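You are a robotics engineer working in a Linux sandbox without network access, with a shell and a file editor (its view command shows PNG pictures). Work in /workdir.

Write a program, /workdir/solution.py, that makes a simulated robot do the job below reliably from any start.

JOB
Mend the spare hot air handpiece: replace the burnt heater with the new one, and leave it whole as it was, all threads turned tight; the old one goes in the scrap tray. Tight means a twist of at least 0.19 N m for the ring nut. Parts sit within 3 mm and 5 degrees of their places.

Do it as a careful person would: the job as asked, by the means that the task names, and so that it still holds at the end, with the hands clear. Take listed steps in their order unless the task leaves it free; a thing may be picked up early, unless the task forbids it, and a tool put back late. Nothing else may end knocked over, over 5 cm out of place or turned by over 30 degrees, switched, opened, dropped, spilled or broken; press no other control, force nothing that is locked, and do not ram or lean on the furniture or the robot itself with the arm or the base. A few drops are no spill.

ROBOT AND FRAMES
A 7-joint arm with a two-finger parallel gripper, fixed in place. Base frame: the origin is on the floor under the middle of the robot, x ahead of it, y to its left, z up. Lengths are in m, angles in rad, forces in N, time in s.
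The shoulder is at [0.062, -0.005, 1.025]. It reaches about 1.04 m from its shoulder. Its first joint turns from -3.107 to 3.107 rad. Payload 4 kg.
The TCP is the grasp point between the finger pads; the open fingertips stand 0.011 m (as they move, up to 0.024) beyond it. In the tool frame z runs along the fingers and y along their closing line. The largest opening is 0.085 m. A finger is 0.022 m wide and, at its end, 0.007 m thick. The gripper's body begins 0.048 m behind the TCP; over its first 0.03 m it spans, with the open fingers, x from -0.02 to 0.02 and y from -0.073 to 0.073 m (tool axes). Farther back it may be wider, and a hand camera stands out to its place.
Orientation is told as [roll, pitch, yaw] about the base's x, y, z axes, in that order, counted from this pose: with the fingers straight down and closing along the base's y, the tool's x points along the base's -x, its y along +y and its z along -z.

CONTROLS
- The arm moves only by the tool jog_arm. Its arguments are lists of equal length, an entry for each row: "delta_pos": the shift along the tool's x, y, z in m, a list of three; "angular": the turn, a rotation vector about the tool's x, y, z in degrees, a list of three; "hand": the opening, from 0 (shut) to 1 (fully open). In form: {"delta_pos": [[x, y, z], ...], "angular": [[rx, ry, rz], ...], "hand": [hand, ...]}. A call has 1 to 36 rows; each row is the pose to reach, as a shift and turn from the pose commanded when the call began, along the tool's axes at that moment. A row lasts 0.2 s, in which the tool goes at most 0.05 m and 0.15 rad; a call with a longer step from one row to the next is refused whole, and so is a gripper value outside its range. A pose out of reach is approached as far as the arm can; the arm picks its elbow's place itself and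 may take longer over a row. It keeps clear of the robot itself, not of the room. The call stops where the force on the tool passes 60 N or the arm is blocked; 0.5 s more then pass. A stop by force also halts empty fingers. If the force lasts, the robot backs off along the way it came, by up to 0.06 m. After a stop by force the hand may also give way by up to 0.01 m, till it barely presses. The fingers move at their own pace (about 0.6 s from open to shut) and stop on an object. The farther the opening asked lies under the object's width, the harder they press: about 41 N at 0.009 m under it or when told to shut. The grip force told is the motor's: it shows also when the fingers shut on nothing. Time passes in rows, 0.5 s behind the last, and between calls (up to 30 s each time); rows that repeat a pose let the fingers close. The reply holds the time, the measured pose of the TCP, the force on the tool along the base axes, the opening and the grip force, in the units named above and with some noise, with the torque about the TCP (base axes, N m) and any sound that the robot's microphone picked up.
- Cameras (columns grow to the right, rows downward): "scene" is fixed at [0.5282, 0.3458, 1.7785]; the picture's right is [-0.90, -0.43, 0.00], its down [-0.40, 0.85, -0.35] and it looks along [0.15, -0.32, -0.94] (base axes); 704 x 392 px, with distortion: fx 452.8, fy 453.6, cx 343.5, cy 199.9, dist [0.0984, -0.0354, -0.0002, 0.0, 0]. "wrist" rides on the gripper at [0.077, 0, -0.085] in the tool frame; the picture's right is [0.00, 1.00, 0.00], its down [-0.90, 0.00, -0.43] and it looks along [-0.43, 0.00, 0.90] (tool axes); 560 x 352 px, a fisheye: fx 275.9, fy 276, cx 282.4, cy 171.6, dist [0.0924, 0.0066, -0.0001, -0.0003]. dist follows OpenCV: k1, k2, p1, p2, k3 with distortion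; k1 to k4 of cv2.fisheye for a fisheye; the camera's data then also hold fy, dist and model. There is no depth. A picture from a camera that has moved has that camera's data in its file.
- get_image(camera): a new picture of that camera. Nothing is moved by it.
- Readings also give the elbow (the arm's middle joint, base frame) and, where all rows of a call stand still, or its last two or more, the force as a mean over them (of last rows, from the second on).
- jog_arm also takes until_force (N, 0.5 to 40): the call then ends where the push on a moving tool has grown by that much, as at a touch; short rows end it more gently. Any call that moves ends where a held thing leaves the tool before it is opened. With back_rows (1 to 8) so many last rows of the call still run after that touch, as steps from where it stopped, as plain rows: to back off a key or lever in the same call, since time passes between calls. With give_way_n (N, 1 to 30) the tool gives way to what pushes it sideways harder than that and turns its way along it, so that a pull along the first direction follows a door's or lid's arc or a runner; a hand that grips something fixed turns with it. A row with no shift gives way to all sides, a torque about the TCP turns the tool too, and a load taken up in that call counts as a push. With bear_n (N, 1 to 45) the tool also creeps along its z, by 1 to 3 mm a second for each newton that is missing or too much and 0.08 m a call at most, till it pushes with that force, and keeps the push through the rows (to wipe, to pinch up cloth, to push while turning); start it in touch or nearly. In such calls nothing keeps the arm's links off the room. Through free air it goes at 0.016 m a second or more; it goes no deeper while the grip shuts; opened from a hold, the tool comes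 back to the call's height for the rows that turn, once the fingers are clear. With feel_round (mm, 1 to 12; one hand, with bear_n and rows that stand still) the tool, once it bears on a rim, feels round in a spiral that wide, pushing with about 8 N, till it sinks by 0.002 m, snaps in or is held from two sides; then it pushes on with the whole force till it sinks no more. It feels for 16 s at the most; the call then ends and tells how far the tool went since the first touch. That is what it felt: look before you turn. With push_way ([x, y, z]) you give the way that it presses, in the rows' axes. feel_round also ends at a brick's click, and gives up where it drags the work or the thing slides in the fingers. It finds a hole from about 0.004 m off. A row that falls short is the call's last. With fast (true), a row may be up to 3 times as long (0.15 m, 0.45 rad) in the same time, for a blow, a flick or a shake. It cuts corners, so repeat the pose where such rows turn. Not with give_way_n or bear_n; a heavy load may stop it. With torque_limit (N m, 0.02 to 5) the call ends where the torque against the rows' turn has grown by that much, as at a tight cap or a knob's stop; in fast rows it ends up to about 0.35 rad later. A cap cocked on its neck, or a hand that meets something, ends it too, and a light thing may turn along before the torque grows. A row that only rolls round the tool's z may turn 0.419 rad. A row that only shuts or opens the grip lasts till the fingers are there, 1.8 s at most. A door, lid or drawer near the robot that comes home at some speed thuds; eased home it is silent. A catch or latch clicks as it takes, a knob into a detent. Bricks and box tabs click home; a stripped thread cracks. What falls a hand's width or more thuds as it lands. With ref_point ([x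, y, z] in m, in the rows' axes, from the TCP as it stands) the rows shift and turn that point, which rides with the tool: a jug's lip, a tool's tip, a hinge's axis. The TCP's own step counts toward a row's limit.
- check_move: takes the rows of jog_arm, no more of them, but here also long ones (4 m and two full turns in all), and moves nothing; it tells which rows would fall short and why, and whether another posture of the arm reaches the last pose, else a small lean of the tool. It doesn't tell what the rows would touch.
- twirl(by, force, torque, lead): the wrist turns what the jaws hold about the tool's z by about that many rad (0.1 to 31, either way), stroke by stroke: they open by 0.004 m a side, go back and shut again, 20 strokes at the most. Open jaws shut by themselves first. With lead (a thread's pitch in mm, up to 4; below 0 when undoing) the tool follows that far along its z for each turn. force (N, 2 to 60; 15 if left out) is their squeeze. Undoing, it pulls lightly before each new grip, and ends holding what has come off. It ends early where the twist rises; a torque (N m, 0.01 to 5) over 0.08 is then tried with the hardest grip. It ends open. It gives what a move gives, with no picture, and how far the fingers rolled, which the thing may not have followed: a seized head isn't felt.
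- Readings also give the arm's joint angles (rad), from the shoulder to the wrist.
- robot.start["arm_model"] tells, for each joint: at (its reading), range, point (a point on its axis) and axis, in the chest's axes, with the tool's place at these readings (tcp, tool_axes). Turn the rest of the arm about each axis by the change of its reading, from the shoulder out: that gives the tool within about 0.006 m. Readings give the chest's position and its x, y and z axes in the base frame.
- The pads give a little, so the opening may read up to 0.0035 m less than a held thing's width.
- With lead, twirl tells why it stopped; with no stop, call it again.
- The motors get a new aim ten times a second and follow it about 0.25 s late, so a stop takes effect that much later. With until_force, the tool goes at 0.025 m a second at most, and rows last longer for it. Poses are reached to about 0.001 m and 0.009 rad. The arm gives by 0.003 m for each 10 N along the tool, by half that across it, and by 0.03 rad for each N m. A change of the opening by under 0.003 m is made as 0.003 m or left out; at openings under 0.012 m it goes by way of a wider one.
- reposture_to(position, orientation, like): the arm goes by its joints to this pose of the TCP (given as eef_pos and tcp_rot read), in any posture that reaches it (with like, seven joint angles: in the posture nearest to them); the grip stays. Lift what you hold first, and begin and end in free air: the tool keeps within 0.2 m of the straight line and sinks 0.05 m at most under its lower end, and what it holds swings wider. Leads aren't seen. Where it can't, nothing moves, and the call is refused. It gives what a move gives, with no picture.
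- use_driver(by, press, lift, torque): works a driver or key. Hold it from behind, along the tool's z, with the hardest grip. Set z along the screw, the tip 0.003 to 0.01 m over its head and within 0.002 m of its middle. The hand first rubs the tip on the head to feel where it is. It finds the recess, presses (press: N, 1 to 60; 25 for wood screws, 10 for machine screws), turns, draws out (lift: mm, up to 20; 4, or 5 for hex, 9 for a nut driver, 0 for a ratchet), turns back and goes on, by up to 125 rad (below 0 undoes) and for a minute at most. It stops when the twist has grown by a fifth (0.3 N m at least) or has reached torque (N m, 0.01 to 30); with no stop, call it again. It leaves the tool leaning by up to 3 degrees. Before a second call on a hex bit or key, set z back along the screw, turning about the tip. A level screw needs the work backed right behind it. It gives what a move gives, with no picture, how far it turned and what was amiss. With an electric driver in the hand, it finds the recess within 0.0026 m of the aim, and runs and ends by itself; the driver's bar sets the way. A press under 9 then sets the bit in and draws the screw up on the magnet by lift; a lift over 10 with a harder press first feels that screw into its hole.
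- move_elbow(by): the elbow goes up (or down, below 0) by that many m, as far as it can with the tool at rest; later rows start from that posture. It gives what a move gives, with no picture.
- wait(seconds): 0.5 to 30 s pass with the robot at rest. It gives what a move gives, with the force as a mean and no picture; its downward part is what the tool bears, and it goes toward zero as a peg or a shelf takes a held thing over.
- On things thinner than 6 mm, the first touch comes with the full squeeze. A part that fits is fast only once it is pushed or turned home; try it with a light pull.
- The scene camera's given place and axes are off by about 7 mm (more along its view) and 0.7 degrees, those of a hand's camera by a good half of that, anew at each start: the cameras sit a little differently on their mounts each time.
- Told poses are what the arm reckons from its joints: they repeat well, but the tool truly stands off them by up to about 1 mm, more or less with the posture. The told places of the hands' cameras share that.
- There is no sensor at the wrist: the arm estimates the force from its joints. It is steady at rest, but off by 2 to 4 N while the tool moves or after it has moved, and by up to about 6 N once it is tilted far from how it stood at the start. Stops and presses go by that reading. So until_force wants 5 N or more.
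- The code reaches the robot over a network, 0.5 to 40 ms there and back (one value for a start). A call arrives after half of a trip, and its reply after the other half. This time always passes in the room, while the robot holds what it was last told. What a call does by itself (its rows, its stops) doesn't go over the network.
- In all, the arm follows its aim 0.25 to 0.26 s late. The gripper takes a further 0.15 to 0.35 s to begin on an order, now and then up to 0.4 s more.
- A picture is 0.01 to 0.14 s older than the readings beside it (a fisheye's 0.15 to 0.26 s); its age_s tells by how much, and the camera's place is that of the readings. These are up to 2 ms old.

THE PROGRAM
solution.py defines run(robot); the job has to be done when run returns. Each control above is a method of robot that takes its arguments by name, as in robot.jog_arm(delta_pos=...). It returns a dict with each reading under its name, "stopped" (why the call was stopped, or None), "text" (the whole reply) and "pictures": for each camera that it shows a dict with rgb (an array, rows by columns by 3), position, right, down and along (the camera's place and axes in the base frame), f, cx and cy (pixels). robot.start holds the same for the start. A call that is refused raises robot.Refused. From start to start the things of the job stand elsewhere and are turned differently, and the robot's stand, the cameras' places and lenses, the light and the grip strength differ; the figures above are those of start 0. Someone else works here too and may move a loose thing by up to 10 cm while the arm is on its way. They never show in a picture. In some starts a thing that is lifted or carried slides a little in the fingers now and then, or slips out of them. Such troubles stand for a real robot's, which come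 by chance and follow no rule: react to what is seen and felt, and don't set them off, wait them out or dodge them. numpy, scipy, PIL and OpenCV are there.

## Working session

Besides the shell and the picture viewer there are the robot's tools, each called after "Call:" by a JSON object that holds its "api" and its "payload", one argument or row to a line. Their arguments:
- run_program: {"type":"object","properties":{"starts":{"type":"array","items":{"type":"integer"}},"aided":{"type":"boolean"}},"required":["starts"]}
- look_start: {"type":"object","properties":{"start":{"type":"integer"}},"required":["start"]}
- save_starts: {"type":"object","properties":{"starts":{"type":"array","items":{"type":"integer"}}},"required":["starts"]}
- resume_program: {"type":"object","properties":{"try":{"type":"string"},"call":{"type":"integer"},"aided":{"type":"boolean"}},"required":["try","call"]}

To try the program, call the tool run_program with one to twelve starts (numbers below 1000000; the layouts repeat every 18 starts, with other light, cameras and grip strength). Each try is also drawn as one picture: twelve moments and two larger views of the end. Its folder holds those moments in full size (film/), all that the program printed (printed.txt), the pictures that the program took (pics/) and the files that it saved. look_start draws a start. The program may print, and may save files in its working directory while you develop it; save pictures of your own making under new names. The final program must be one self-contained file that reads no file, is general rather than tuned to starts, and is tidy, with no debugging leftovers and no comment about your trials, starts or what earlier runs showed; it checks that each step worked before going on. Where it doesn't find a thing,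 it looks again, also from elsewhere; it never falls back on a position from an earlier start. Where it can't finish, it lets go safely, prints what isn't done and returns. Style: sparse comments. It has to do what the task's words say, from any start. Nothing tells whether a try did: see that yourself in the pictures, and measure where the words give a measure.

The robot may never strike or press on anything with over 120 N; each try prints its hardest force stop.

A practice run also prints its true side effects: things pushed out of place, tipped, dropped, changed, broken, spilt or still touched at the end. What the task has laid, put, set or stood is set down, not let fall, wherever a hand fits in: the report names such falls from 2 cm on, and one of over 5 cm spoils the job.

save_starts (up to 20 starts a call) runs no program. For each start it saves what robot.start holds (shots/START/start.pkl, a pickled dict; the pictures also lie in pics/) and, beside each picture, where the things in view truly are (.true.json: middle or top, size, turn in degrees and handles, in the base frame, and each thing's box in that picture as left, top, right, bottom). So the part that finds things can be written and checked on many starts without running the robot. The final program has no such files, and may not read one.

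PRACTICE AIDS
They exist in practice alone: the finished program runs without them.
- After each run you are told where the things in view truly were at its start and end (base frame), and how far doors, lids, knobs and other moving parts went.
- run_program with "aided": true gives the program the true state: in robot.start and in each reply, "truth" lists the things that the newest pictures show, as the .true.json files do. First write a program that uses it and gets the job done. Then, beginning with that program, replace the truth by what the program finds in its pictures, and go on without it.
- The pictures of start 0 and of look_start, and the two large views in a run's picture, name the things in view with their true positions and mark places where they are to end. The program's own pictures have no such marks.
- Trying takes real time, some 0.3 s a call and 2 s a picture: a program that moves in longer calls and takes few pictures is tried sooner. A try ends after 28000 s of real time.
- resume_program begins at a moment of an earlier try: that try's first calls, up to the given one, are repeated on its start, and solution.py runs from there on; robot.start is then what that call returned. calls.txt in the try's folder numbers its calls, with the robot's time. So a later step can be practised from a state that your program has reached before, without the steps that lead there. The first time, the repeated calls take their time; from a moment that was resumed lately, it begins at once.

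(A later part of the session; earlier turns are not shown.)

Call:
{"api": "run_program", "payload": {
  "starts": [100,101,102,103,104,105,106,107,108,109,110,111],
  "aided": true
}}

```text
start 100: the program ran to its end; ended at 579 s after 331 calls; force stops 0; side effects: none; picture: runs/034_start100/film.png
truly, at the start (base frame, m): steel barrel middle [0.63, -0.057, 0.896], turned -135.0 degrees; heat guard middle [0.63, -0.057, 0.879], turned -135.0 degrees; new heater middle [0.863, -0.02, 0.749], turned -100.0 degrees; ring nut middle [0.63, -0.057, 0.849], turned -135.0 degrees; air nozzle middle [0.63, -0.057, 0.953], turned -135.0 degrees; scrap top [0.653, 0.157, 0.744], turned -143.0 degrees
truly, at the end (base frame, m): steel barrel middle [0.63, -0.057, 0.896], turned -134.0 degrees; heat guard middle [0.63, -0.057, 0.879], turned -73.0 degrees; ring nut middle [0.63, -0.057, 0.849], turned -73.0 degrees; air nozzle middle [0.63, -0.057, 0.953], turned -134.0 degrees; burnt heater middle [0.655, 0.162, 0.753], turned 120.0 degrees; scrap top [0.654, 0.157, 0.744], turned -143.0 degrees; scrap tray middle [0.654, 0.157, 0.755], turned -143.0 degrees; heater stand middle [0.786, 0.07, 0.748], turned -135.0 degrees; leaflet middle [0.843, -0.252, 0.873], turned -134.0 degrees
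Done: the heater is replaced and the ring nut is tight.

start 101: the program ran to its end; ended at 549 s after 310 calls; force stops 0; side effects: none; picture: runs/034_start101/film.png
truly, at the start (base frame, m): steel barrel middle [0.595, -0.022, 0.896], turned -135.0 degrees; heat guard middle [0.595, -0.022, 0.879], turned -135.0 degrees; new heater middle [0.491, 0.137, 0.749], turned 52.0 degrees; ring nut middle [0.595, -0.022, 0.849], turned -135.0 degrees; air nozzle middle [0.595, -0.022, 0.953], turned -135.0 degrees; scrap top [0.652, 0.16, 0.744], turned -139.0 degrees
truly, at the end (base frame, m): steel barrel middle [0.595, -0.022, 0.896], turned -135.0 degrees; heat guard middle [0.595, -0.022, 0.879], turned -81.0 degrees; ring nut middle [0.595, -0.022, 0.849], turned -81.0 degrees; air nozzle middle [0.595, -0.022, 0.953], turned -135.0 degrees; burnt heater middle [0.656, 0.162, 0.754], turned 120.0 degrees; scrap top [0.652, 0.161, 0.744], turned -139.0 degrees; scrap tray middle [0.652, 0.161, 0.755], turned -139.0 degrees; heater stand middle [0.75, 0.106, 0.748], turned -135.0 degrees; leaflet middle [0.829, -0.149, 0.873], turned -118.0 degrees
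Done: the heater is replaced and the ring nut is tight.

start 102: the program ran to its end; ended at 538 s after 298 calls; force stops 0; side effects: none; picture: runs/034_start102/film.png
truly, at the start (base frame, m): steel barrel middle [0.665, 0.12, 0.896], turned -135.0 degrees; heat guard middle [0.665, 0.12, 0.879], turned -135.0 degrees; new heater middle [0.542, 0.184, 0.749], turned -145.0 degrees; ring nut middle [0.665, 0.12, 0.849], turned -135.0 degrees; air nozzle middle [0.665, 0.12, 0.953], turned -135.0 degrees; scrap top [0.642, 0.274, 0.744], turned -144.0 degrees
truly, at the end (base frame, m): steel barrel middle [0.665, 0.12, 0.896], turned -134.0 degrees; heat guard middle [0.665, 0.12, 0.879], turned -104.0 degrees; ring nut middle [0.665, 0.12, 0.849], turned -105.0 degrees; air nozzle middle [0.665, 0.12, 0.953], turned -134.0 degrees; burnt heater middle [0.644, 0.274, 0.754], turned 130.0 degrees; scrap top [0.642, 0.274, 0.744], turned -144.0 degrees; scrap tray middle [0.642, 0.274, 0.755], turned -144.0 degrees; heater stand middle [0.821, 0.247, 0.748], turned -135.0 degrees; leaflet middle [0.84, -0.099, 0.873], turned -130.0 degrees
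Done: the heater is replaced and the ring nut is tight.

start 103: the program ran to its end; ended at 535 s after 297 calls; force stops 0; side effects: none; picture: runs/034_start103/film.png
truly, at the start (base frame, m): steel barrel middle [0.665, 0.049, 0.896], turned -135.0 degrees; heat guard middle [0.665, 0.049, 0.879], turned -135.0 degrees; new heater middle [0.736, -0.008, 0.749], turned -174.0 degrees; ring nut middle [0.665, 0.049, 0.849], turned -135.0 degrees; air nozzle middle [0.665, 0.049, 0.953], turned -135.0 degrees; scrap top [0.713, 0.252, 0.744], turned -104.0 degrees
truly, at the end (base frame, m): steel barrel middle [0.665, 0.048, 0.896], turned -134.0 degrees; heat guard middle [0.665, 0.049, 0.879], turned -92.0 degrees; ring nut middle [0.665, 0.049, 0.849], turned -92.0 degrees; air nozzle middle [0.665, 0.048, 0.953], turned -134.0 degrees; burnt heater middle [0.711, 0.248, 0.754], turned 155.0 degrees; scrap top [0.713, 0.251, 0.744], turned -104.0 degrees; scrap tray middle [0.713, 0.251, 0.755], turned -104.0 degrees; heater stand middle [0.821, 0.176, 0.748], turned -135.0 degrees; leaflet middle [0.927, -0.124, 0.873], turned -136.0 degrees
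Done: the heater is replaced and the ring nut is tight.

start 104: the program ran to its end; ended at 524 s after 301 calls; force stops 0; side effects: none; picture: runs/034_start104/film.png
truly, at the start (base frame, m): steel barrel middle [0.355, -0.436, 0.896], turned 180.0 degrees; heat guard middle [0.355, -0.436, 0.879], turned 180.0 degrees; new heater middle [0.411, -0.561, 0.749], turned -38.0 degrees; ring nut middle [0.355, -0.436, 0.849], turned 180.0 degrees; air nozzle middle [0.355, -0.436, 0.953], turned 180.0 degrees; scrap top [0.563, -0.322, 0.744], turned 144.0 degrees
truly, at the end (base frame, m): steel barrel middle [0.355, -0.436, 0.896], turned 178.0 degrees; heat guard middle [0.355, -0.436, 0.879], turned -125.0 degrees; ring nut middle [0.355, -0.436, 0.849], turned -130.0 degrees; air nozzle middle [0.355, -0.436, 0.953], turned 178.0 degrees; burnt heater middle [0.563, -0.318, 0.753], turned 41.0 degrees; scrap top [0.563, -0.322, 0.744], turned 144.0 degrees; scrap tray middle [0.563, -0.322, 0.755], turned 144.0 degrees; heater stand middle [0.555, -0.456, 0.748], turned 180.0 degrees; leaflet middle [0.358, -0.762, 0.873], turned -180.0 degrees
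Done: the heater is replaced and the ring nut is tight.

start 105: the program ran to its end; ended at 578 s after 328 calls; force stops 0; side effects: none; picture: runs/034_start105/film.png
truly, at the start (base frame, m): steel barrel middle [0.665, 0.049, 0.896], turned -135.0 degrees; heat guard middle [0.665, 0.049, 0.879], turned -135.0 degrees; new heater middle [0.729, 0.126, 0.749], turned -63.0 degrees; ring nut middle [0.665, 0.049, 0.849], turned -135.0 degrees; air nozzle middle [0.665, 0.049, 0.953], turned -135.0 degrees; scrap top [0.634, 0.222, 0.744], turned -129.0 degrees
truly, at the end (base frame, m): steel barrel middle [0.666, 0.05, 0.896], turned -129.0 degrees; heat guard middle [0.665, 0.049, 0.879], turned -98.0 degrees; ring nut middle [0.665, 0.049, 0.849], turned -98.0 degrees; air nozzle middle [0.666, 0.05, 0.953], turned -129.0 degrees; burnt heater middle [0.641, 0.219, 0.753], turned 140.0 degrees; scrap top [0.635, 0.222, 0.744], turned -129.0 degrees; scrap tray middle [0.635, 0.222, 0.755], turned -129.0 degrees; heater stand middle [0.821, 0.176, 0.748], turned -135.0 degrees; leaflet middle [0.804, -0.121, 0.873], turned -152.0 degrees
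Done: the heater is replaced and the ring nut is tight.

start 106: the program ran to its end; ended at 570 s after 332 calls; force stops 0; side effects: none; picture: runs/034_start106/film.png
truly, at the start (base frame, m): steel barrel middle [0.665, -0.022, 0.896], turned -135.0 degrees; heat guard middle [0.665, -0.022, 0.879], turned -135.0 degrees; new heater middle [0.783, 0.209, 0.749], turned 30.0 degrees; ring nut middle [0.665, -0.022, 0.849], turned -135.0 degrees; air nozzle middle [0.665, -0.022, 0.953], turned -135.0 degrees; scrap top [0.644, 0.209, 0.744], turned -134.0 degrees
truly, at the end (base frame, m): steel barrel middle [0.666, -0.021, 0.896], turned -134.0 degrees; heat guard middle [0.665, -0.022, 0.879], turned -78.0 degrees; ring nut middle [0.665, -0.022, 0.849], turned -78.0 degrees; air nozzle middle [0.666, -0.021, 0.953], turned -134.0 degrees; burnt heater middle [0.645, 0.209, 0.753], turned 124.0 degrees; scrap top [0.644, 0.209, 0.744], turned -134.0 degrees; scrap tray middle [0.644, 0.209, 0.755], turned -134.0 degrees; heater stand middle [0.821, 0.106, 0.748], turned -135.0 degrees; leaflet middle [0.858, -0.154, 0.873], turned -147.0 degrees
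Done: the heater is replaced and the ring nut is tight.

start 107: the program ran to its end; ended at 538 s after 296 calls; force stops 0; side effects: none; picture: runs/034_start107/film.png
truly, at the start (base frame, m): steel barrel middle [0.665, 0.12, 0.896], turned -135.0 degrees; heat guard middle [0.665, 0.12, 0.879], turned -135.0 degrees; new heater middle [0.615, 0.23, 0.749], turned 50.0 degrees; ring nut middle [0.665, 0.12, 0.849], turned -135.0 degrees; air nozzle middle [0.665, 0.12, 0.953], turned -135.0 degrees; scrap top [0.707, 0.357, 0.744], turned -131.0 degrees
truly, at the end (base frame, m): steel barrel middle [0.665, 0.119, 0.896], turned -136.0 degrees; heat guard middle [0.665, 0.12, 0.879], turned -106.0 degrees; ring nut middle [0.665, 0.12, 0.849], turned -106.0 degrees; air nozzle middle [0.665, 0.119, 0.953], turned -136.0 degrees; burnt heater middle [0.709, 0.354, 0.753], turned 148.0 degrees; scrap top [0.707, 0.357, 0.744], turned -131.0 degrees; scrap tray middle [0.707, 0.357, 0.755], turned -131.0 degrees; heater stand middle [0.821, 0.247, 0.748], turned -135.0 degrees; leaflet middle [0.906, 0.004, 0.873], turned -147.0 degrees
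Done: the heater is replaced and the ring nut is tight.

start 108: the program ran to its end; ended at 587 s after 339 calls; force stops 0; side effects: none; picture: runs/034_start108/film.png
truly, at the start (base frame, m): steel barrel middle [0.701, -0.057, 0.896], turned -135.0 degrees; heat guard middle [0.701, -0.057, 0.879], turned -135.0 degrees; new heater middle [0.831, 0.002, 0.749], turned -107.0 degrees; ring nut middle [0.701, -0.057, 0.849], turned -135.0 degrees; air nozzle middle [0.701, -0.057, 0.953], turned -135.0 degrees; scrap top [0.754, 0.154, 0.744], turned -113.0 degrees
truly, at the end (base frame, m): steel barrel middle [0.7, -0.057, 0.896], turned -133.0 degrees; heat guard middle [0.701, -0.057, 0.879], turned -134.0 degrees; ring nut middle [0.701, -0.057, 0.849], turned -134.0 degrees; air nozzle middle [0.7, -0.057, 0.953], turned -133.0 degrees; burnt heater middle [0.755, 0.151, 0.753], turned 146.0 degrees; scrap top [0.753, 0.154, 0.744], turned -114.0 degrees; scrap tray middle [0.753, 0.154, 0.755], turned -114.0 degrees; heater stand middle [0.858, 0.07, 0.748], turned -134.0 degrees; leaflet middle [0.817, -0.267, 0.873], turned -144.0 degrees
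Done: the heater is replaced and the ring nut is tight.

start 109: the program ran to its end; ended at 552 s after 303 calls; force stops 0; side effects: none; picture: runs/034_start109/film.png
truly, at the start (base frame, m): steel barrel middle [0.595, -0.093, 0.896], turned -135.0 degrees; heat guard middle [0.595, -0.093, 0.879], turned -135.0 degrees; new heater middle [0.673, -0.174, 0.749], turned 5.0 degrees; ring nut middle [0.595, -0.093, 0.849], turned -135.0 degrees; air nozzle middle [0.595, -0.093, 0.953], turned -135.0 degrees; scrap top [0.629, 0.098, 0.744], turned -128.0 degrees; scrap tray middle [0.629, 0.098, 0.755], turned -128.0 degrees
truly, at the end (base frame, m): steel barrel middle [0.595, -0.093, 0.896], turned -133.0 degrees; heat guard middle [0.595, -0.093, 0.879], turned -73.0 degrees; ring nut middle [0.595, -0.093, 0.849], turned -73.0 degrees; air nozzle middle [0.595, -0.093, 0.953], turned -133.0 degrees; burnt heater middle [0.634, 0.101, 0.754], turned 144.0 degrees; scrap tray middle [0.629, 0.098, 0.755], turned -128.0 degrees; heater stand middle [0.75, 0.035, 0.748], turned -135.0 degrees; leaflet middle [0.755, -0.358, 0.873], turned -139.0 degrees
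Done: the heater is replaced and the ring nut is tight.

start 110: the program ran to its end; ended at 555 s after 305 calls; force stops 0; side effects: none; picture: runs/034_start110/film.png
truly, at the start (base frame, m): steel barrel middle [0.63, -0.057, 0.896], turned -135.0 degrees; heat guard middle [0.63, -0.057, 0.879], turned -135.0 degrees; new heater middle [0.667, 0.019, 0.749], turned 49.0 degrees; ring nut middle [0.63, -0.057, 0.849], turned -135.0 degrees; air nozzle middle [0.63, -0.057, 0.953], turned -135.0 degrees; scrap top [0.659, 0.164, 0.744], turned -118.0 degrees
truly, at the end (base frame, m): steel barrel middle [0.63, -0.058, 0.896], turned -136.0 degrees; heat guard middle [0.63, -0.057, 0.879], turned -78.0 degrees; ring nut middle [0.63, -0.057, 0.849], turned -78.0 degrees; air nozzle middle [0.63, -0.058, 0.953], turned -136.0 degrees; burnt heater middle [0.661, 0.165, 0.753], turned 150.0 degrees; scrap top [0.66, 0.164, 0.744], turned -118.0 degrees; scrap tray middle [0.66, 0.164, 0.755], turned -118.0 degrees; heater stand middle [0.786, 0.07, 0.748], turned -135.0 degrees; leaflet middle [0.816, -0.202, 0.873], turned -126.0 degrees
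Done: the heater is replaced and the ring nut is tight.

start 111: the program ran to its end; ended at 544 s after 300 calls; force stops 0; side effects: none; picture: runs/034_start111/film.png
truly, at the start (base frame, m): steel barrel middle [0.63, -0.057, 0.896], turned -135.0 degrees; heat guard middle [0.63, -0.057, 0.879], turned -135.0 degrees; new heater middle [0.648, 0.07, 0.749], turned 102.0 degrees; ring nut middle [0.63, -0.057, 0.849], turned -135.0 degrees; air nozzle middle [0.63, -0.057, 0.953], turned -135.0 degrees; scrap top [0.732, 0.189, 0.744], turned -155.0 degrees
truly, at the end (base frame, m): steel barrel middle [0.63, -0.057, 0.896], turned -135.0 degrees; heat guard middle [0.63, -0.057, 0.879], turned -71.0 degrees; ring nut middle [0.63, -0.057, 0.849], turned -71.0 degrees; air nozzle middle [0.63, -0.057, 0.953], turned -135.0 degrees; burnt heater middle [0.735, 0.188, 0.754], turned 135.0 degrees; scrap top [0.732, 0.189, 0.744], turned -155.0 degrees; scrap tray middle [0.732, 0.189, 0.755], turned -155.0 degrees; heater stand middle [0.786, 0.07, 0.748], turned -135.0 degrees; leaflet middle [0.849, -0.232, 0.873], turned -129.0 degrees
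Done: the heater is replaced and the ring nut is tight.
```

```bash
cd /workdir && ls && wc -l src/*.py dev/dbg.py && cat build.sh && for d in runs/034_*; do echo "== $d"; grep -E "twist|holds|hop|\] end|\] back" $d/log.txt | cut -c1-200 | head -30; done
```

```text
__pycache__
build.sh
dev
pics
runs
shots
solution.py
src
start0
tmp
  160 src/a_geom.py
  186 src/b2_fit.py
  167 src/b_view.py
   88 src/c_map.py
  143 src/d_arm.py
  753 src/e_job.py
   69 dev/dbg.py
 1566 total
#!/bin/bash
# usage: build.sh jobfile...
cd /workdir
cat src/a_geom.py src/b_view.py src/b2_fit.py src/c_map.py src/d_arm.py dev/dbg.py "$@" > solution.py
python3 -m pyflakes solution.py 2>/dev/null || python3 -m py_compile solution.py
== runs/034_start100
[ 334.4|26] hop [0. 0.] [ -0.306   -0.3256 848.2542] False
[ 366.5|30] hop [0. 0.] [  0.2684   0.2383 857.8895] True
[ 373.4|31] back mica sleeve [0.631, -0.057, 0.89] 0; air guide [0.63, -0.057, 0.923] 0; new heater [0.63, -0.057, 0.88] 0
[ 404.2|35] hop [0. 0.] [  0.2933   0.4501 844.6922] True
[ 412.7|36] back steel barrel [0.63, -0.057, 0.896] 0; new heater [0.63, -0.057, 0.88] 0
[ 446.0|36] holds [[-0.02, 0.1, 0.09, 0.09, 0.08], [0.13, 0.13, 0.04, 0.15, 0.06]]
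[ 457.8|36] holds [[0.04, -0.01, 0.06, -0.06, 0.05], [0.0, 0.11, 0.08, -0.02, 0.09]]
[ 535.6|36] holds [[0.05, 0.13, 0.31, 0.27, 0.25], [0.1, 0.17, 0.21, 0.32, 0.12]]
[ 535.6|36] twist 0.1563
[ 547.2|36] holds [[0.09, 0.12, 0.15, 0.17, 0.08], [0.17, 0.27, 0.37, 0.15, 0.26]]
[ 547.2|36] twist 0.13
[ 557.9|36] holds [[0.25, 0.27, 0.28, 0.37, 0.55], [0.58, 0.62, 0.62, 0.71, 0.75]]
[ 557.9|36] twist 0.4555
[ 570.9|36] holds [[0.08, 0.23, 0.53, 0.52, 0.57], [0.26, 0.65, 0.65, 0.73, 0.77]]
[ 570.9|36] twist 0.5161
[ 578.7|37] end -0.0005 True steel barrel [0.63, -0.057, 0.896] 0; heat guard [0.63, -0.057, 0.879] 0; new heater [0.63, -0.057, 0.88] 0; ring nut [0.63, -0.057, 0.849] 0; air nozzle [0.63, -0.057, 0.
== runs/034_start101
[ 315.8|22] hop [0. 0.] [ -0.1549   0.1599 847.3909] False
[ 348.1|26] hop [0. 0.] [  0.6733  -0.1685 858.2771] True
[ 352.9|27] back mica sleeve [0.595, -0.022, 0.89] 0; air guide [0.595, -0.022, 0.923] 0; new heater [0.595, -0.022, 0.88] 0
[ 384.9|31] hop [0. 0.] [  0.1295   0.1798 845.1001] True
[ 389.7|32] back steel barrel [0.595, -0.022, 0.896] 0; new heater [0.595, -0.022, 0.88] 0
[ 421.4|32] holds [[0.08, 0.12, 0.2, 0.0, 0.0], [-0.04, 0.07, 0.04, 0.02, 0.09]]
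[ 432.6|32] holds [[0.11, 0.24, 0.26, 0.19, 0.24], [-0.0, 0.11, 0.01, 0.12, -0.11]]
[ 506.6|32] holds [[0.34, 0.22, 0.25, 0.28, 0.14], [-0.07, -0.1, 0.01, -0.06, -0.05]]
[ 506.6|32] twist -0.013
[ 517.6|32] holds [[0.18, 0.13, 0.19, 0.16, 0.3], [0.28, -0.01, 0.13, 0.14, 0.21]]
[ 517.6|32] twist 0.0564
[ 529.8|32] holds [[0.81, 0.86, 0.88, 0.93, 0.94], [0.25, 0.49, 0.35, 0.58, 0.56]]
[ 529.8|32] twist 0.5995
[ 541.9|32] holds [[0.65, 0.95, 0.9, 0.98, 0.91], [0.33, 0.57, 0.58, 0.58, 0.68]]
[ 541.9|32] twist 0.6686
[ 549.2|33] end 0.0003 True steel barrel [0.595, -0.022, 0.896] 0; heat guard [0.595, -0.022, 0.879] 0; new heater [0.595, -0.022, 0.88] 0; ring nut [0.595, -0.022, 0.849] 0; air nozzle [0.595, -0.022
== runs/034_start102
[ 296.1|22] hop [0. 0.] [ -0.5106   0.0595 847.1255] False
[ 330.9|26] hop [0. 0.] [  0.1814  -0.1286 858.0885] True
[ 335.8|27] back mica sleeve [0.665, 0.12, 0.89] 0; air guide [0.665, 0.12, 0.923] 0; new heater [0.665, 0.12, 0.88] 0
[ 362.9|31] hop [0. 0.] [  0.4246  -0.0681 845.1112] True
[ 371.1|32] back steel barrel [0.665, 0.12, 0.896] 0; new heater [0.665, 0.12, 0.88] 0
[ 408.7|32] holds [[-0.32, -0.3, -0.42, -0.44, -0.43], [0.1, 0.13, 0.21, 0.04, 0.15]]
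[ 421.0|32] holds [[-0.27, -0.46, -0.33, -0.16, -0.22], [0.11, 0.05, 0.22, -0.0, 0.13]]
[ 480.4|32] holds [[-0.26, -0.41, -0.52, -0.47, -0.43], [0.07, -0.06, 0.08, -0.12, 0.02]]
[ 480.4|32] twist -0.125
[ 493.0|32] holds [[-0.34, -0.29, -0.14, -0.27, -0.21], [0.13, -0.03, 0.07, 0.08, 0.18]]
[ 493.0|32] twist 0.0376
[ 505.4|32] holds [[-0.22, -0.4, -0.27, -0.19, -0.21], [0.7, 0.47, 0.48, 0.59, 0.76]]
[ 505.4|32] twist 0.2673
[ 517.8|32] holds [[0.05, -0.03, -0.06, 0.0, 0.06], [0.66, 0.7, 0.59, 0.51, 0.8]]
[ 517.8|32] twist 0.4354
[ 530.3|32] holds [[-0.14, -0.29, -0.24, -0.13, -0.1], [0.67, 0.54, 0.52, 0.61, 0.71]]
[ 530.3|32] twist 0.3162
[ 537.5|33] end -0.0006 True steel barrel [0.665, 0.12, 0.896] 0; heat guard [0.665, 0.12, 0.879] 0; new heater [0.665, 0.12, 0.88] 0; ring nut [0.665, 0.12, 0.849] 0; air nozzle [0.665, 0.12, 0.953] 
== runs/034_start103
[ 301.8|22] hop [0. 0.] [ -0.9578  -0.1787 846.554 ] False
[ 335.5|26] hop [0. 0.] [ -0.0622  -0.0779 858.0908] True
[ 340.4|27] back mica sleeve [0.665, 0.049, 0.89] 0; air guide [0.666, 0.05, 0.923] 0; new heater [0.665, 0.049, 0.88] 0
[ 368.9|31] hop [0. 0.] [ -0.1016   0.0953 845.1893] True
[ 376.8|32] back steel barrel [0.665, 0.048, 0.896] 0; new heater [0.665, 0.049, 0.88] 0
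[ 412.9|32] holds [[-0.24, -0.28, -0.26, -0.28, -0.31], [-0.1, 0.04, -0.15, -0.01, 0.07]]
[ 425.2|32] holds [[-0.24, -0.26, -0.24, -0.18, -0.24], [0.06, 0.06, 0.0, -0.13, -0.02]]
[ 494.5|32] holds [[-0.36, -0.45, -0.24, -0.29, -0.17], [-0.07, 0.07, -0.13, -0.06, -0.11]]
[ 494.5|32] twist -0.0362
[ 507.8|32] holds [[-0.36, -0.41, -0.34, -0.19, -0.32], [-0.06, 0.08, -0.15, -0.01, 0.1]]
[ 507.8|32] twist -0.0176
[ 518.9|32] holds [[0.11, 0.15, -0.06, -0.03, -0.16], [0.47, 0.47, 0.57, 0.71, 0.58]]
[ 518.9|32] twist 0.4166
[ 527.7|32] holds [[0.08, 0.14, 0.1, -0.02, 0.0], [0.38, 0.46, 0.29, 0.43, 0.56]]
[ 527.7|32] twist 0.3827
[ 534.5|33] end -0.0003 True steel barrel [0.665, 0.048, 0.896] 0; heat guard [0.665, 0.049, 0.879] 0; new heater [0.665, 0.049, 0.88] 0; ring nut [0.665, 0.049, 0.849] 0; air nozzle [0.665, 0.048, 0.
== runs/034_start104
[ 298.1|22] hop [0. 0.] [ -0.009   -0.2942 846.017 ] False
[ 329.9|26] hop [0. 0.] [ -0.1762  -0.4924 857.6118] True
[ 334.7|27] back mica sleeve [0.355, -0.435, 0.89] 0; air guide [0.355, -0.436, 0.923] 0; new heater [0.355, -0.436, 0.88] 0
[ 364.8|31] hop [0. 0.] [  0.0817   0.201  844.7936] True
[ 369.6|32] back steel barrel [0.355, -0.436, 0.896] 0; new heater [0.355, -0.436, 0.88] 0
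[ 401.1|32] holds [[0.14, 0.0, 0.0, 0.12, 0.13], [0.06, 0.03, 0.17, 0.11, 0.21]]
[ 412.4|32] holds [[-0.12, -0.05, -0.03, 0.09, -0.08], [-0.0, -0.06, 0.08, 0.02, 0.16]]
[ 484.2|32] holds [[0.07, 0.04, 0.09, 0.13, -0.08], [0.09, 0.23, -0.02, 0.02, 0.06]]
[ 484.2|32] twist 0.0021
[ 495.1|32] holds [[-0.18, 0.07, 0.08, 0.1, 0.16], [0.07, 0.14, -0.05, 0.15, 0.19]]
[ 495.1|32] twist 0.0493
[ 506.9|32] holds [[0.54, 0.63, 0.63, 0.48, 0.64], [0.51, 0.68, 0.59, 0.52, 0.66]]
[ 506.9|32] twist 0.5485
[ 517.7|32] holds [[0.66, 0.57, 0.7, 0.67, 0.54], [0.55, 0.72, 0.69, 0.73, 0.7]]
[ 517.7|32] twist 0.6088
[ 523.9|33] end -0.0004 True steel barrel [0.355, -0.436, 0.896] 0; heat guard [0.355, -0.436, 0.879] 0; new heater [0.355, -0.436, 0.88] 0; ring nut [0.355, -0.436, 0.849] 0; air nozzle [0.355, -0.43
== runs/034_start105
[ 303.3|22] hop [0. 0.] [ -0.154   -0.157  848.0369] False
[ 336.2|26] hop [0. 0.] [  0.4557  -0.4632 858.1631] True
[ 344.6|27] back mica sleeve [0.665, 0.049, 0.89] 0; air guide [0.665, 0.049, 0.923] 0; new heater [0.665, 0.049, 0.88] 0
[ 375.3|31] hop [0. 0.] [ -0.0906   0.3259 845.3086] True
[ 380.1|32] back steel barrel [0.666, 0.05, 0.896] 0; new heater [0.665, 0.049, 0.88] 0
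[ 413.6|32] holds [[-0.36, -0.25, -0.28, -0.27, -0.32], [0.06, 0.14, 0.14, 0.18, 0.12]]
[ 425.2|32] holds [[-0.2, -0.33, -0.26, -0.31, -0.27], [0.11, 0.15, 0.22, 0.23, -0.0]]
[ 488.2|32] holds [[-0.16, -0.17, -0.14, -0.29, -0.31], [0.17, 0.21, -0.04, -0.01, -0.04]]
[ 488.2|32] twist -0.0283
[ 499.9|32] holds [[-0.42, -0.31, -0.23, -0.44, -0.45], [0.03, 0.07, 0.08, 0.09, 0.06]]
[ 499.9|32] twist -0.0721
[ 511.9|32] holds [[0.04, -0.21, 0.03, 0.03, -0.06], [0.38, 0.29, 0.41, 0.42, 0.4]]
[ 511.9|32] twist 0.2324
[ 523.8|32] holds [[0.12, 0.03, -0.05, 0.15, 0.08], [0.37, 0.39, 0.37, 0.42, 0.47]]
[ 523.8|32] twist 0.3011
[ 535.3|32] holds [[-0.02, -0.09, -0.11, -0.02, 0.04], [0.48, 0.29, 0.5, 0.27, 0.51]]
[ 535.3|32] twist 0.2425
[ 547.4|32] holds [[-0.12, 0.0, -0.09, 0.02, -0.12], [0.4, 0.35, 0.29, 0.4, 0.31]]
[ 547.4|32] twist 0.2147
[ 559.1|32] holds [[0.03, 0.0, 0.05, -0.29, -0.2], [0.39, 0.59, 0.56, 0.5, 0.45]]
[ 559.1|32] twist 0.2779
[ 572.0|32] holds [[-0.05, 0.06, 0.17, 0.27, 0.2], [0.3, 0.41, 0.36, 0.5, 0.54]]
[ 572.0|32] twist 0.3847
[ 578.5|33] end -0.0002 True steel barrel [0.666, 0.05, 0.896] 0; heat guard [0.665, 0.049, 0.879] 0; new heater [0.665, 0.049, 0.88] 0; ring nut [0.665, 0.049, 0.849] 0; air nozzle [0.666, 0.05, 0.95
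== runs/034_start106
[ 337.3|26] hop [0. 0.] [ -0.3859  -0.5779 847.4743] False
[ 368.6|30] hop [0. 0.] [ -0.0088  -0.2529 858.1676] True
[ 374.4|31] back mica sleeve [0.665, -0.021, 0.89] 0; air guide [0.665, -0.021, 0.923] 0; new heater [0.665, -0.022, 0.88] 0
[ 398.1|35] hop [0. 0.] [  0.0587  -0.1863 921.408 ] True
[ 402.0|35] hop [-0.2  0.2] [ -0.1845  -0.0021 921.4708] True
[ 410.2|35] hop [0.6 0.1] [  0.0986  -0.1132 845.3989] True
[ 417.5|36] back steel barrel [0.666, -0.021, 0.896] 0; new heater [0.665, -0.022, 0.88] 0
[ 451.2|36] holds [[0.54, 0.36, 0.53, 0.37, 0.52], [-0.08, 0.04, 0.14, 0.01, -0.05]]
[ 462.8|36] holds [[0.55, 0.52, 0.34, 0.58, 0.67], [-0.07, 0.04, -0.02, -0.02, 0.09]]
[ 540.4|36] holds [[0.54, 0.73, 0.65, 0.57, 0.42], [0.03, -0.09, 0.12, 0.12, 0.16]]
[ 540.4|36] twist 0.0774
[ 552.7|36] holds [[0.9, 0.8, 0.42, 0.67, 0.88], [0.44, 0.45, 0.32, 0.45, 0.43]]
[ 552.7|36] twist 0.2944
[ 564.1|36] holds [[0.67, 0.68, 0.74, 0.95, 0.96], [0.64, 0.68, 0.66, 0.65, 0.53]]
[ 564.1|36] twist 0.4747
[ 570.4|37] end 0.0003 True steel barrel [0.666, -0.021, 0.896] 0; heat guard [0.665, -0.022, 0.879] 0; new heater [0.665, -0.022, 0.88] 0; ring nut [0.665, -0.022, 0.849] 0; air nozzle [0.666, -0.021
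== runs/034_start107
[ 298.4|22] hop [0. 0.] [ -0.127   -0.2478 847.0171] False
[ 330.6|26] hop [0. 0.] [ -0.0644   0.5405 858.303 ] True
[ 335.6|27] back mica sleeve [0.665, 0.12, 0.89] 0; air guide [0.665, 0.12, 0.923] 0; new heater [0.665, 0.12, 0.88] 0
[ 359.5|31] hop [0. 0.] [ -0.3215  -0.0846 919.7898] True
[ 369.7|31] hop [0.3 0. ] [  0.1761  -0.256  844.6863] True
[ 376.4|32] back steel barrel [0.665, 0.119, 0.896] 0; new heater [0.665, 0.12, 0.88] 0
[ 416.7|32] holds [[-0.3, -0.27, -0.23, -0.26, -0.12], [0.11, -0.08, -0.01, -0.01, 0.13]]
[ 429.8|32] holds [[-0.16, -0.18, -0.15, -0.17, -0.28], [-0.01, -0.0, 0.1, -0.03, 0.01]]
[ 492.3|32] holds [[-0.23, -0.16, -0.19, -0.06, -0.03], [0.11, 0.22, 0.06, 0.06, 0.16]]
[ 492.3|32] twist 0.1039
[ 504.9|32] holds [[0.01, -0.02, 0.02, -0.09, -0.13], [0.16, -0.1, 0.07, 0.05, 0.18]]
[ 504.9|32] twist 0.095
[ 517.0|32] holds [[-0.05, 0.04, 0.0, 0.25, 0.38], [0.47, 0.3, 0.46, 0.64, 0.79]]
[ 517.0|32] twist 0.4545
[ 530.7|32] holds [[0.34, 0.28, 0.17, 0.37, 0.42], [0.73, 0.65, 0.59, 0.73, 0.9]]
[ 530.7|32] twist 0.611
[ 537.7|33] end -0.0004 True steel barrel [0.665, 0.119, 0.896] 0; heat guard [0.665, 0.12, 0.879] 0; new heater [0.665, 0.12, 0.88] 0; ring nut [0.665, 0.12, 0.849] 0; air nozzle [0.665, 0.119, 0.953
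== runs/034_start108
[ 359.7|30] hop [0. 0.] [ -0.2042  -0.3435 847.1556] False
[ 395.1|34] hop [0. 0.] [  0.0958   0.3541 858.2793] True
[ 400.9|35] back mica sleeve [0.701, -0.057, 0.89] 0; air guide [0.701, -0.057, 0.923] 0; new heater [0.701, -0.057, 0.88] 0
[ 430.2|39] hop [0. 0.] [ -0.5647  -0.1729 845.3097] True
[ 437.9|40] back steel barrel [0.7, -0.057, 0.896] 0; new heater [0.701, -0.057, 0.88] 0
[ 475.3|40] holds [[0.14, 0.16, 0.09, -0.07, -0.03], [0.17, 0.14, 0.05, 0.09, 0.22]]
[ 487.9|40] holds [[-0.09, -0.05, 0.01, 0.1, 0.13], [-0.01, 0.13, 0.07, 0.14, 0.25]]
[ 540.2|40] holds [[-0.12, -0.27, -0.21, -0.34, -0.32], [0.15, -0.04, 0.1, 0.07, 0.15]]
[ 540.2|40] twist -0.1958
[ 552.8|40] holds [[-0.13, -0.12, -0.21, -0.17, -0.01], [0.12, 0.22, 0.21, 0.18, 0.12]]
[ 552.8|40] twist -0.0622
[ 566.0|40] holds [[0.69, 0.45, 0.58, 0.46, 0.36], [0.7, 0.76, 0.63, 0.73, 0.71]]
[ 566.0|40] twist 0.4969
[ 579.3|40] holds [[0.3, 0.52, 0.51, 0.45, 0.48], [0.62, 0.71, 0.79, 0.76, 0.66]]
[ 579.3|40] twist 0.5206
[ 586.6|41] end -0.0005 True steel barrel [0.7, -0.057, 0.896] 0; heat guard [0.701, -0.057, 0.879] 0; new heater [0.701, -0.057, 0.88] 0; ring nut [0.701, -0.057, 0.849] 0; air nozzle [0.7, -0.057, 0
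== runs/034_start109
[ 320.1|22] hop [0. 0.] [ -0.1074  -0.5367 847.1033] False
[ 352.7|26] hop [0. 0.] [  0.1349  -0.3044 858.4774] True
[ 358.6|27] back mica sleeve [0.595, -0.092, 0.89] 0; air guide [0.595, -0.092, 0.923] 0; new heater [0.595, -0.093, 0.88] 0
[ 388.5|31] hop [0. 0.] [  0.011    0.0989 845.0932] True
[ 396.0|32] back steel barrel [0.595, -0.093, 0.896] 0; new heater [0.595, -0.093, 0.88] 0
[ 429.4|32] holds [[-0.02, 0.21, 0.26, 0.04, 0.16], [-0.05, 0.09, -0.1, 0.13, 0.07]]
[ 440.9|32] holds [[0.14, 0.02, 0.01, 0.29, 0.03], [-0.1, 0.01, 0.01, 0.12, -0.14]]
[ 509.7|32] holds [[0.31, 0.41, 0.3, 0.44, 0.34], [-0.2, 0.1, 0.11, 0.12, 0.12]]
[ 509.7|32] twist 0.1668
[ 521.4|32] holds [[-0.01, -0.01, 0.27, 0.33, 0.48], [0.08, 0.05, 0.16, 0.06, 0.1]]
[ 521.4|32] twist 0.1036
[ 533.7|32] holds [[0.79, 0.62, 0.83, 0.65, 0.82], [0.55, 0.5, 0.47, 0.45, 0.49]]
[ 533.7|32] twist 0.5277
[ 545.2|32] holds [[0.77, 0.88, 0.85, 0.6, 0.87], [0.5, 0.52, 0.51, 0.38, 0.45]]
[ 545.2|32] twist 0.5571
[ 552.3|33] end -0.0008 True steel barrel [0.595, -0.093, 0.896] 0; heat guard [0.595, -0.093, 0.879] 0; new heater [0.595, -0.093, 0.88] 0; ring nut [0.595, -0.093, 0.849] 0; air nozzle [0.595, -0.09
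== runs/034_start110
[ 308.3|22] hop [0. 0.] [ -0.5103   0.0485 849.1096] False
[ 340.1|26] hop [0. 0.] [  0.3161  -0.8356 857.6816] True
[ 346.7|27] back mica sleeve [0.63, -0.057, 0.89] 0; air guide [0.631, -0.057, 0.923] 0; new heater [0.63, -0.057, 0.88] 0
[ 375.6|31] hop [0. 0.] [ -0.1763   0.1613 845.0917] True
[ 380.4|32] back steel barrel [0.63, -0.058, 0.896] 0; new heater [0.63, -0.057, 0.88] 0
[ 414.8|32] holds [[-0.28, -0.22, -0.29, -0.36, -0.25], [0.18, 0.02, 0.13, 0.07, 0.18]]
[ 426.3|32] holds [[-0.42, -0.53, -0.56, -0.4, -0.41], [0.1, 0.04, 0.15, -0.02, -0.07]]
[ 503.1|32] holds [[-0.36, -0.54, -0.54, -0.36, -0.36], [0.08, 0.12, 0.2, -0.1, 0.11]]
[ 503.1|32] twist -0.0253
[ 514.6|32] holds [[-0.22, -0.02, 0.14, 0.0, 0.0], [0.02, -0.04, 0.03, 0.14, -0.02]]
[ 514.6|32] twist 0.1855
[ 526.2|32] holds [[-0.01, -0.1, 0.08, 0.11, 0.37], [0.25, 0.29, 0.23, 0.26, 0.14]]
[ 526.2|32] twist 0.3306
[ 537.8|32] holds [[-0.21, -0.21, -0.38, -0.24, -0.19], [0.31, 0.35, 0.32, 0.13, 0.2]]
[ 537.8|32] twist 0.1561
[ 548.8|32] holds [[-0.08, -0.05, -0.16, -0.02, -0.02], [0.49, 0.64, 0.47, 0.64, 0.34]]
[ 548.8|32] twist 0.3884
[ 555.1|33] end -0.0007 True steel barrel [0.63, -0.058, 0.896] 0; heat guard [0.63, -0.057, 0.879] 0; new heater [0.63, -0.057, 0.88] 0; ring nut [0.63, -0.057, 0.849] 0; air nozzle [0.63, -0.058, 0.
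== runs/034_start111
[ 308.9|22] hop [0. 0.] [ -0.2742   0.1125 846.9032] False
[ 341.9|26] hop [0. 0.] [  0.1064  -0.2612 858.0792] True
[ 348.7|27] back mica sleeve [0.63, -0.057, 0.89] 0; air guide [0.63, -0.057, 0.923] 0; new heater [0.63, -0.057, 0.88] 0
[ 375.2|31] hop [0. 0.] [  0.2254  -0.0334 844.9003] True
[ 380.2|32] back steel barrel [0.63, -0.057, 0.896] 0; new heater [0.63, -0.057, 0.88] 0
[ 416.1|32] holds [[0.19, 0.13, 0.1, 0.24, 0.29], [-0.01, 0.0, 0.07, -0.02, -0.08]]
[ 428.2|32] holds [[0.05, 0.14, -0.08, 0.13, 0.09], [-0.01, -0.0, -0.06, 0.04, 0.05]]
[ 501.6|32] holds [[0.18, 0.2, -0.04, 0.12, 0.2], [0.13, -0.05, -0.08, 0.03, -0.03]]
[ 501.6|32] twist -0.0224
[ 515.3|32] holds [[0.09, 0.09, 0.21, 0.16, 0.11], [0.04, 0.04, 0.02, -0.01, -0.1]]
[ 515.3|32] twist 0.0017
[ 526.2|32] holds [[0.37, 0.54, 0.97, 1.03, 1.15], [0.56, 0.89, 1.1, 1.04, 1.02]]
[ 526.2|32] twist 0.9031
[ 537.9|32] holds [[0.79, 0.75, 0.96, 1.05, 1.02], [0.8, 0.93, 1.01, 1.14, 1.12]]
[ 537.9|32] twist 0.9329
[ 544.1|33] end 0.0003 True steel barrel [0.63, -0.057, 0.896] 0; heat guard [0.63, -0.057, 0.879] 0; new heater [0.63, -0.057, 0.88] 0; ring nut [0.63, -0.057, 0.849] 0; air nozzle [0.63, -0.057, 0.9
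```

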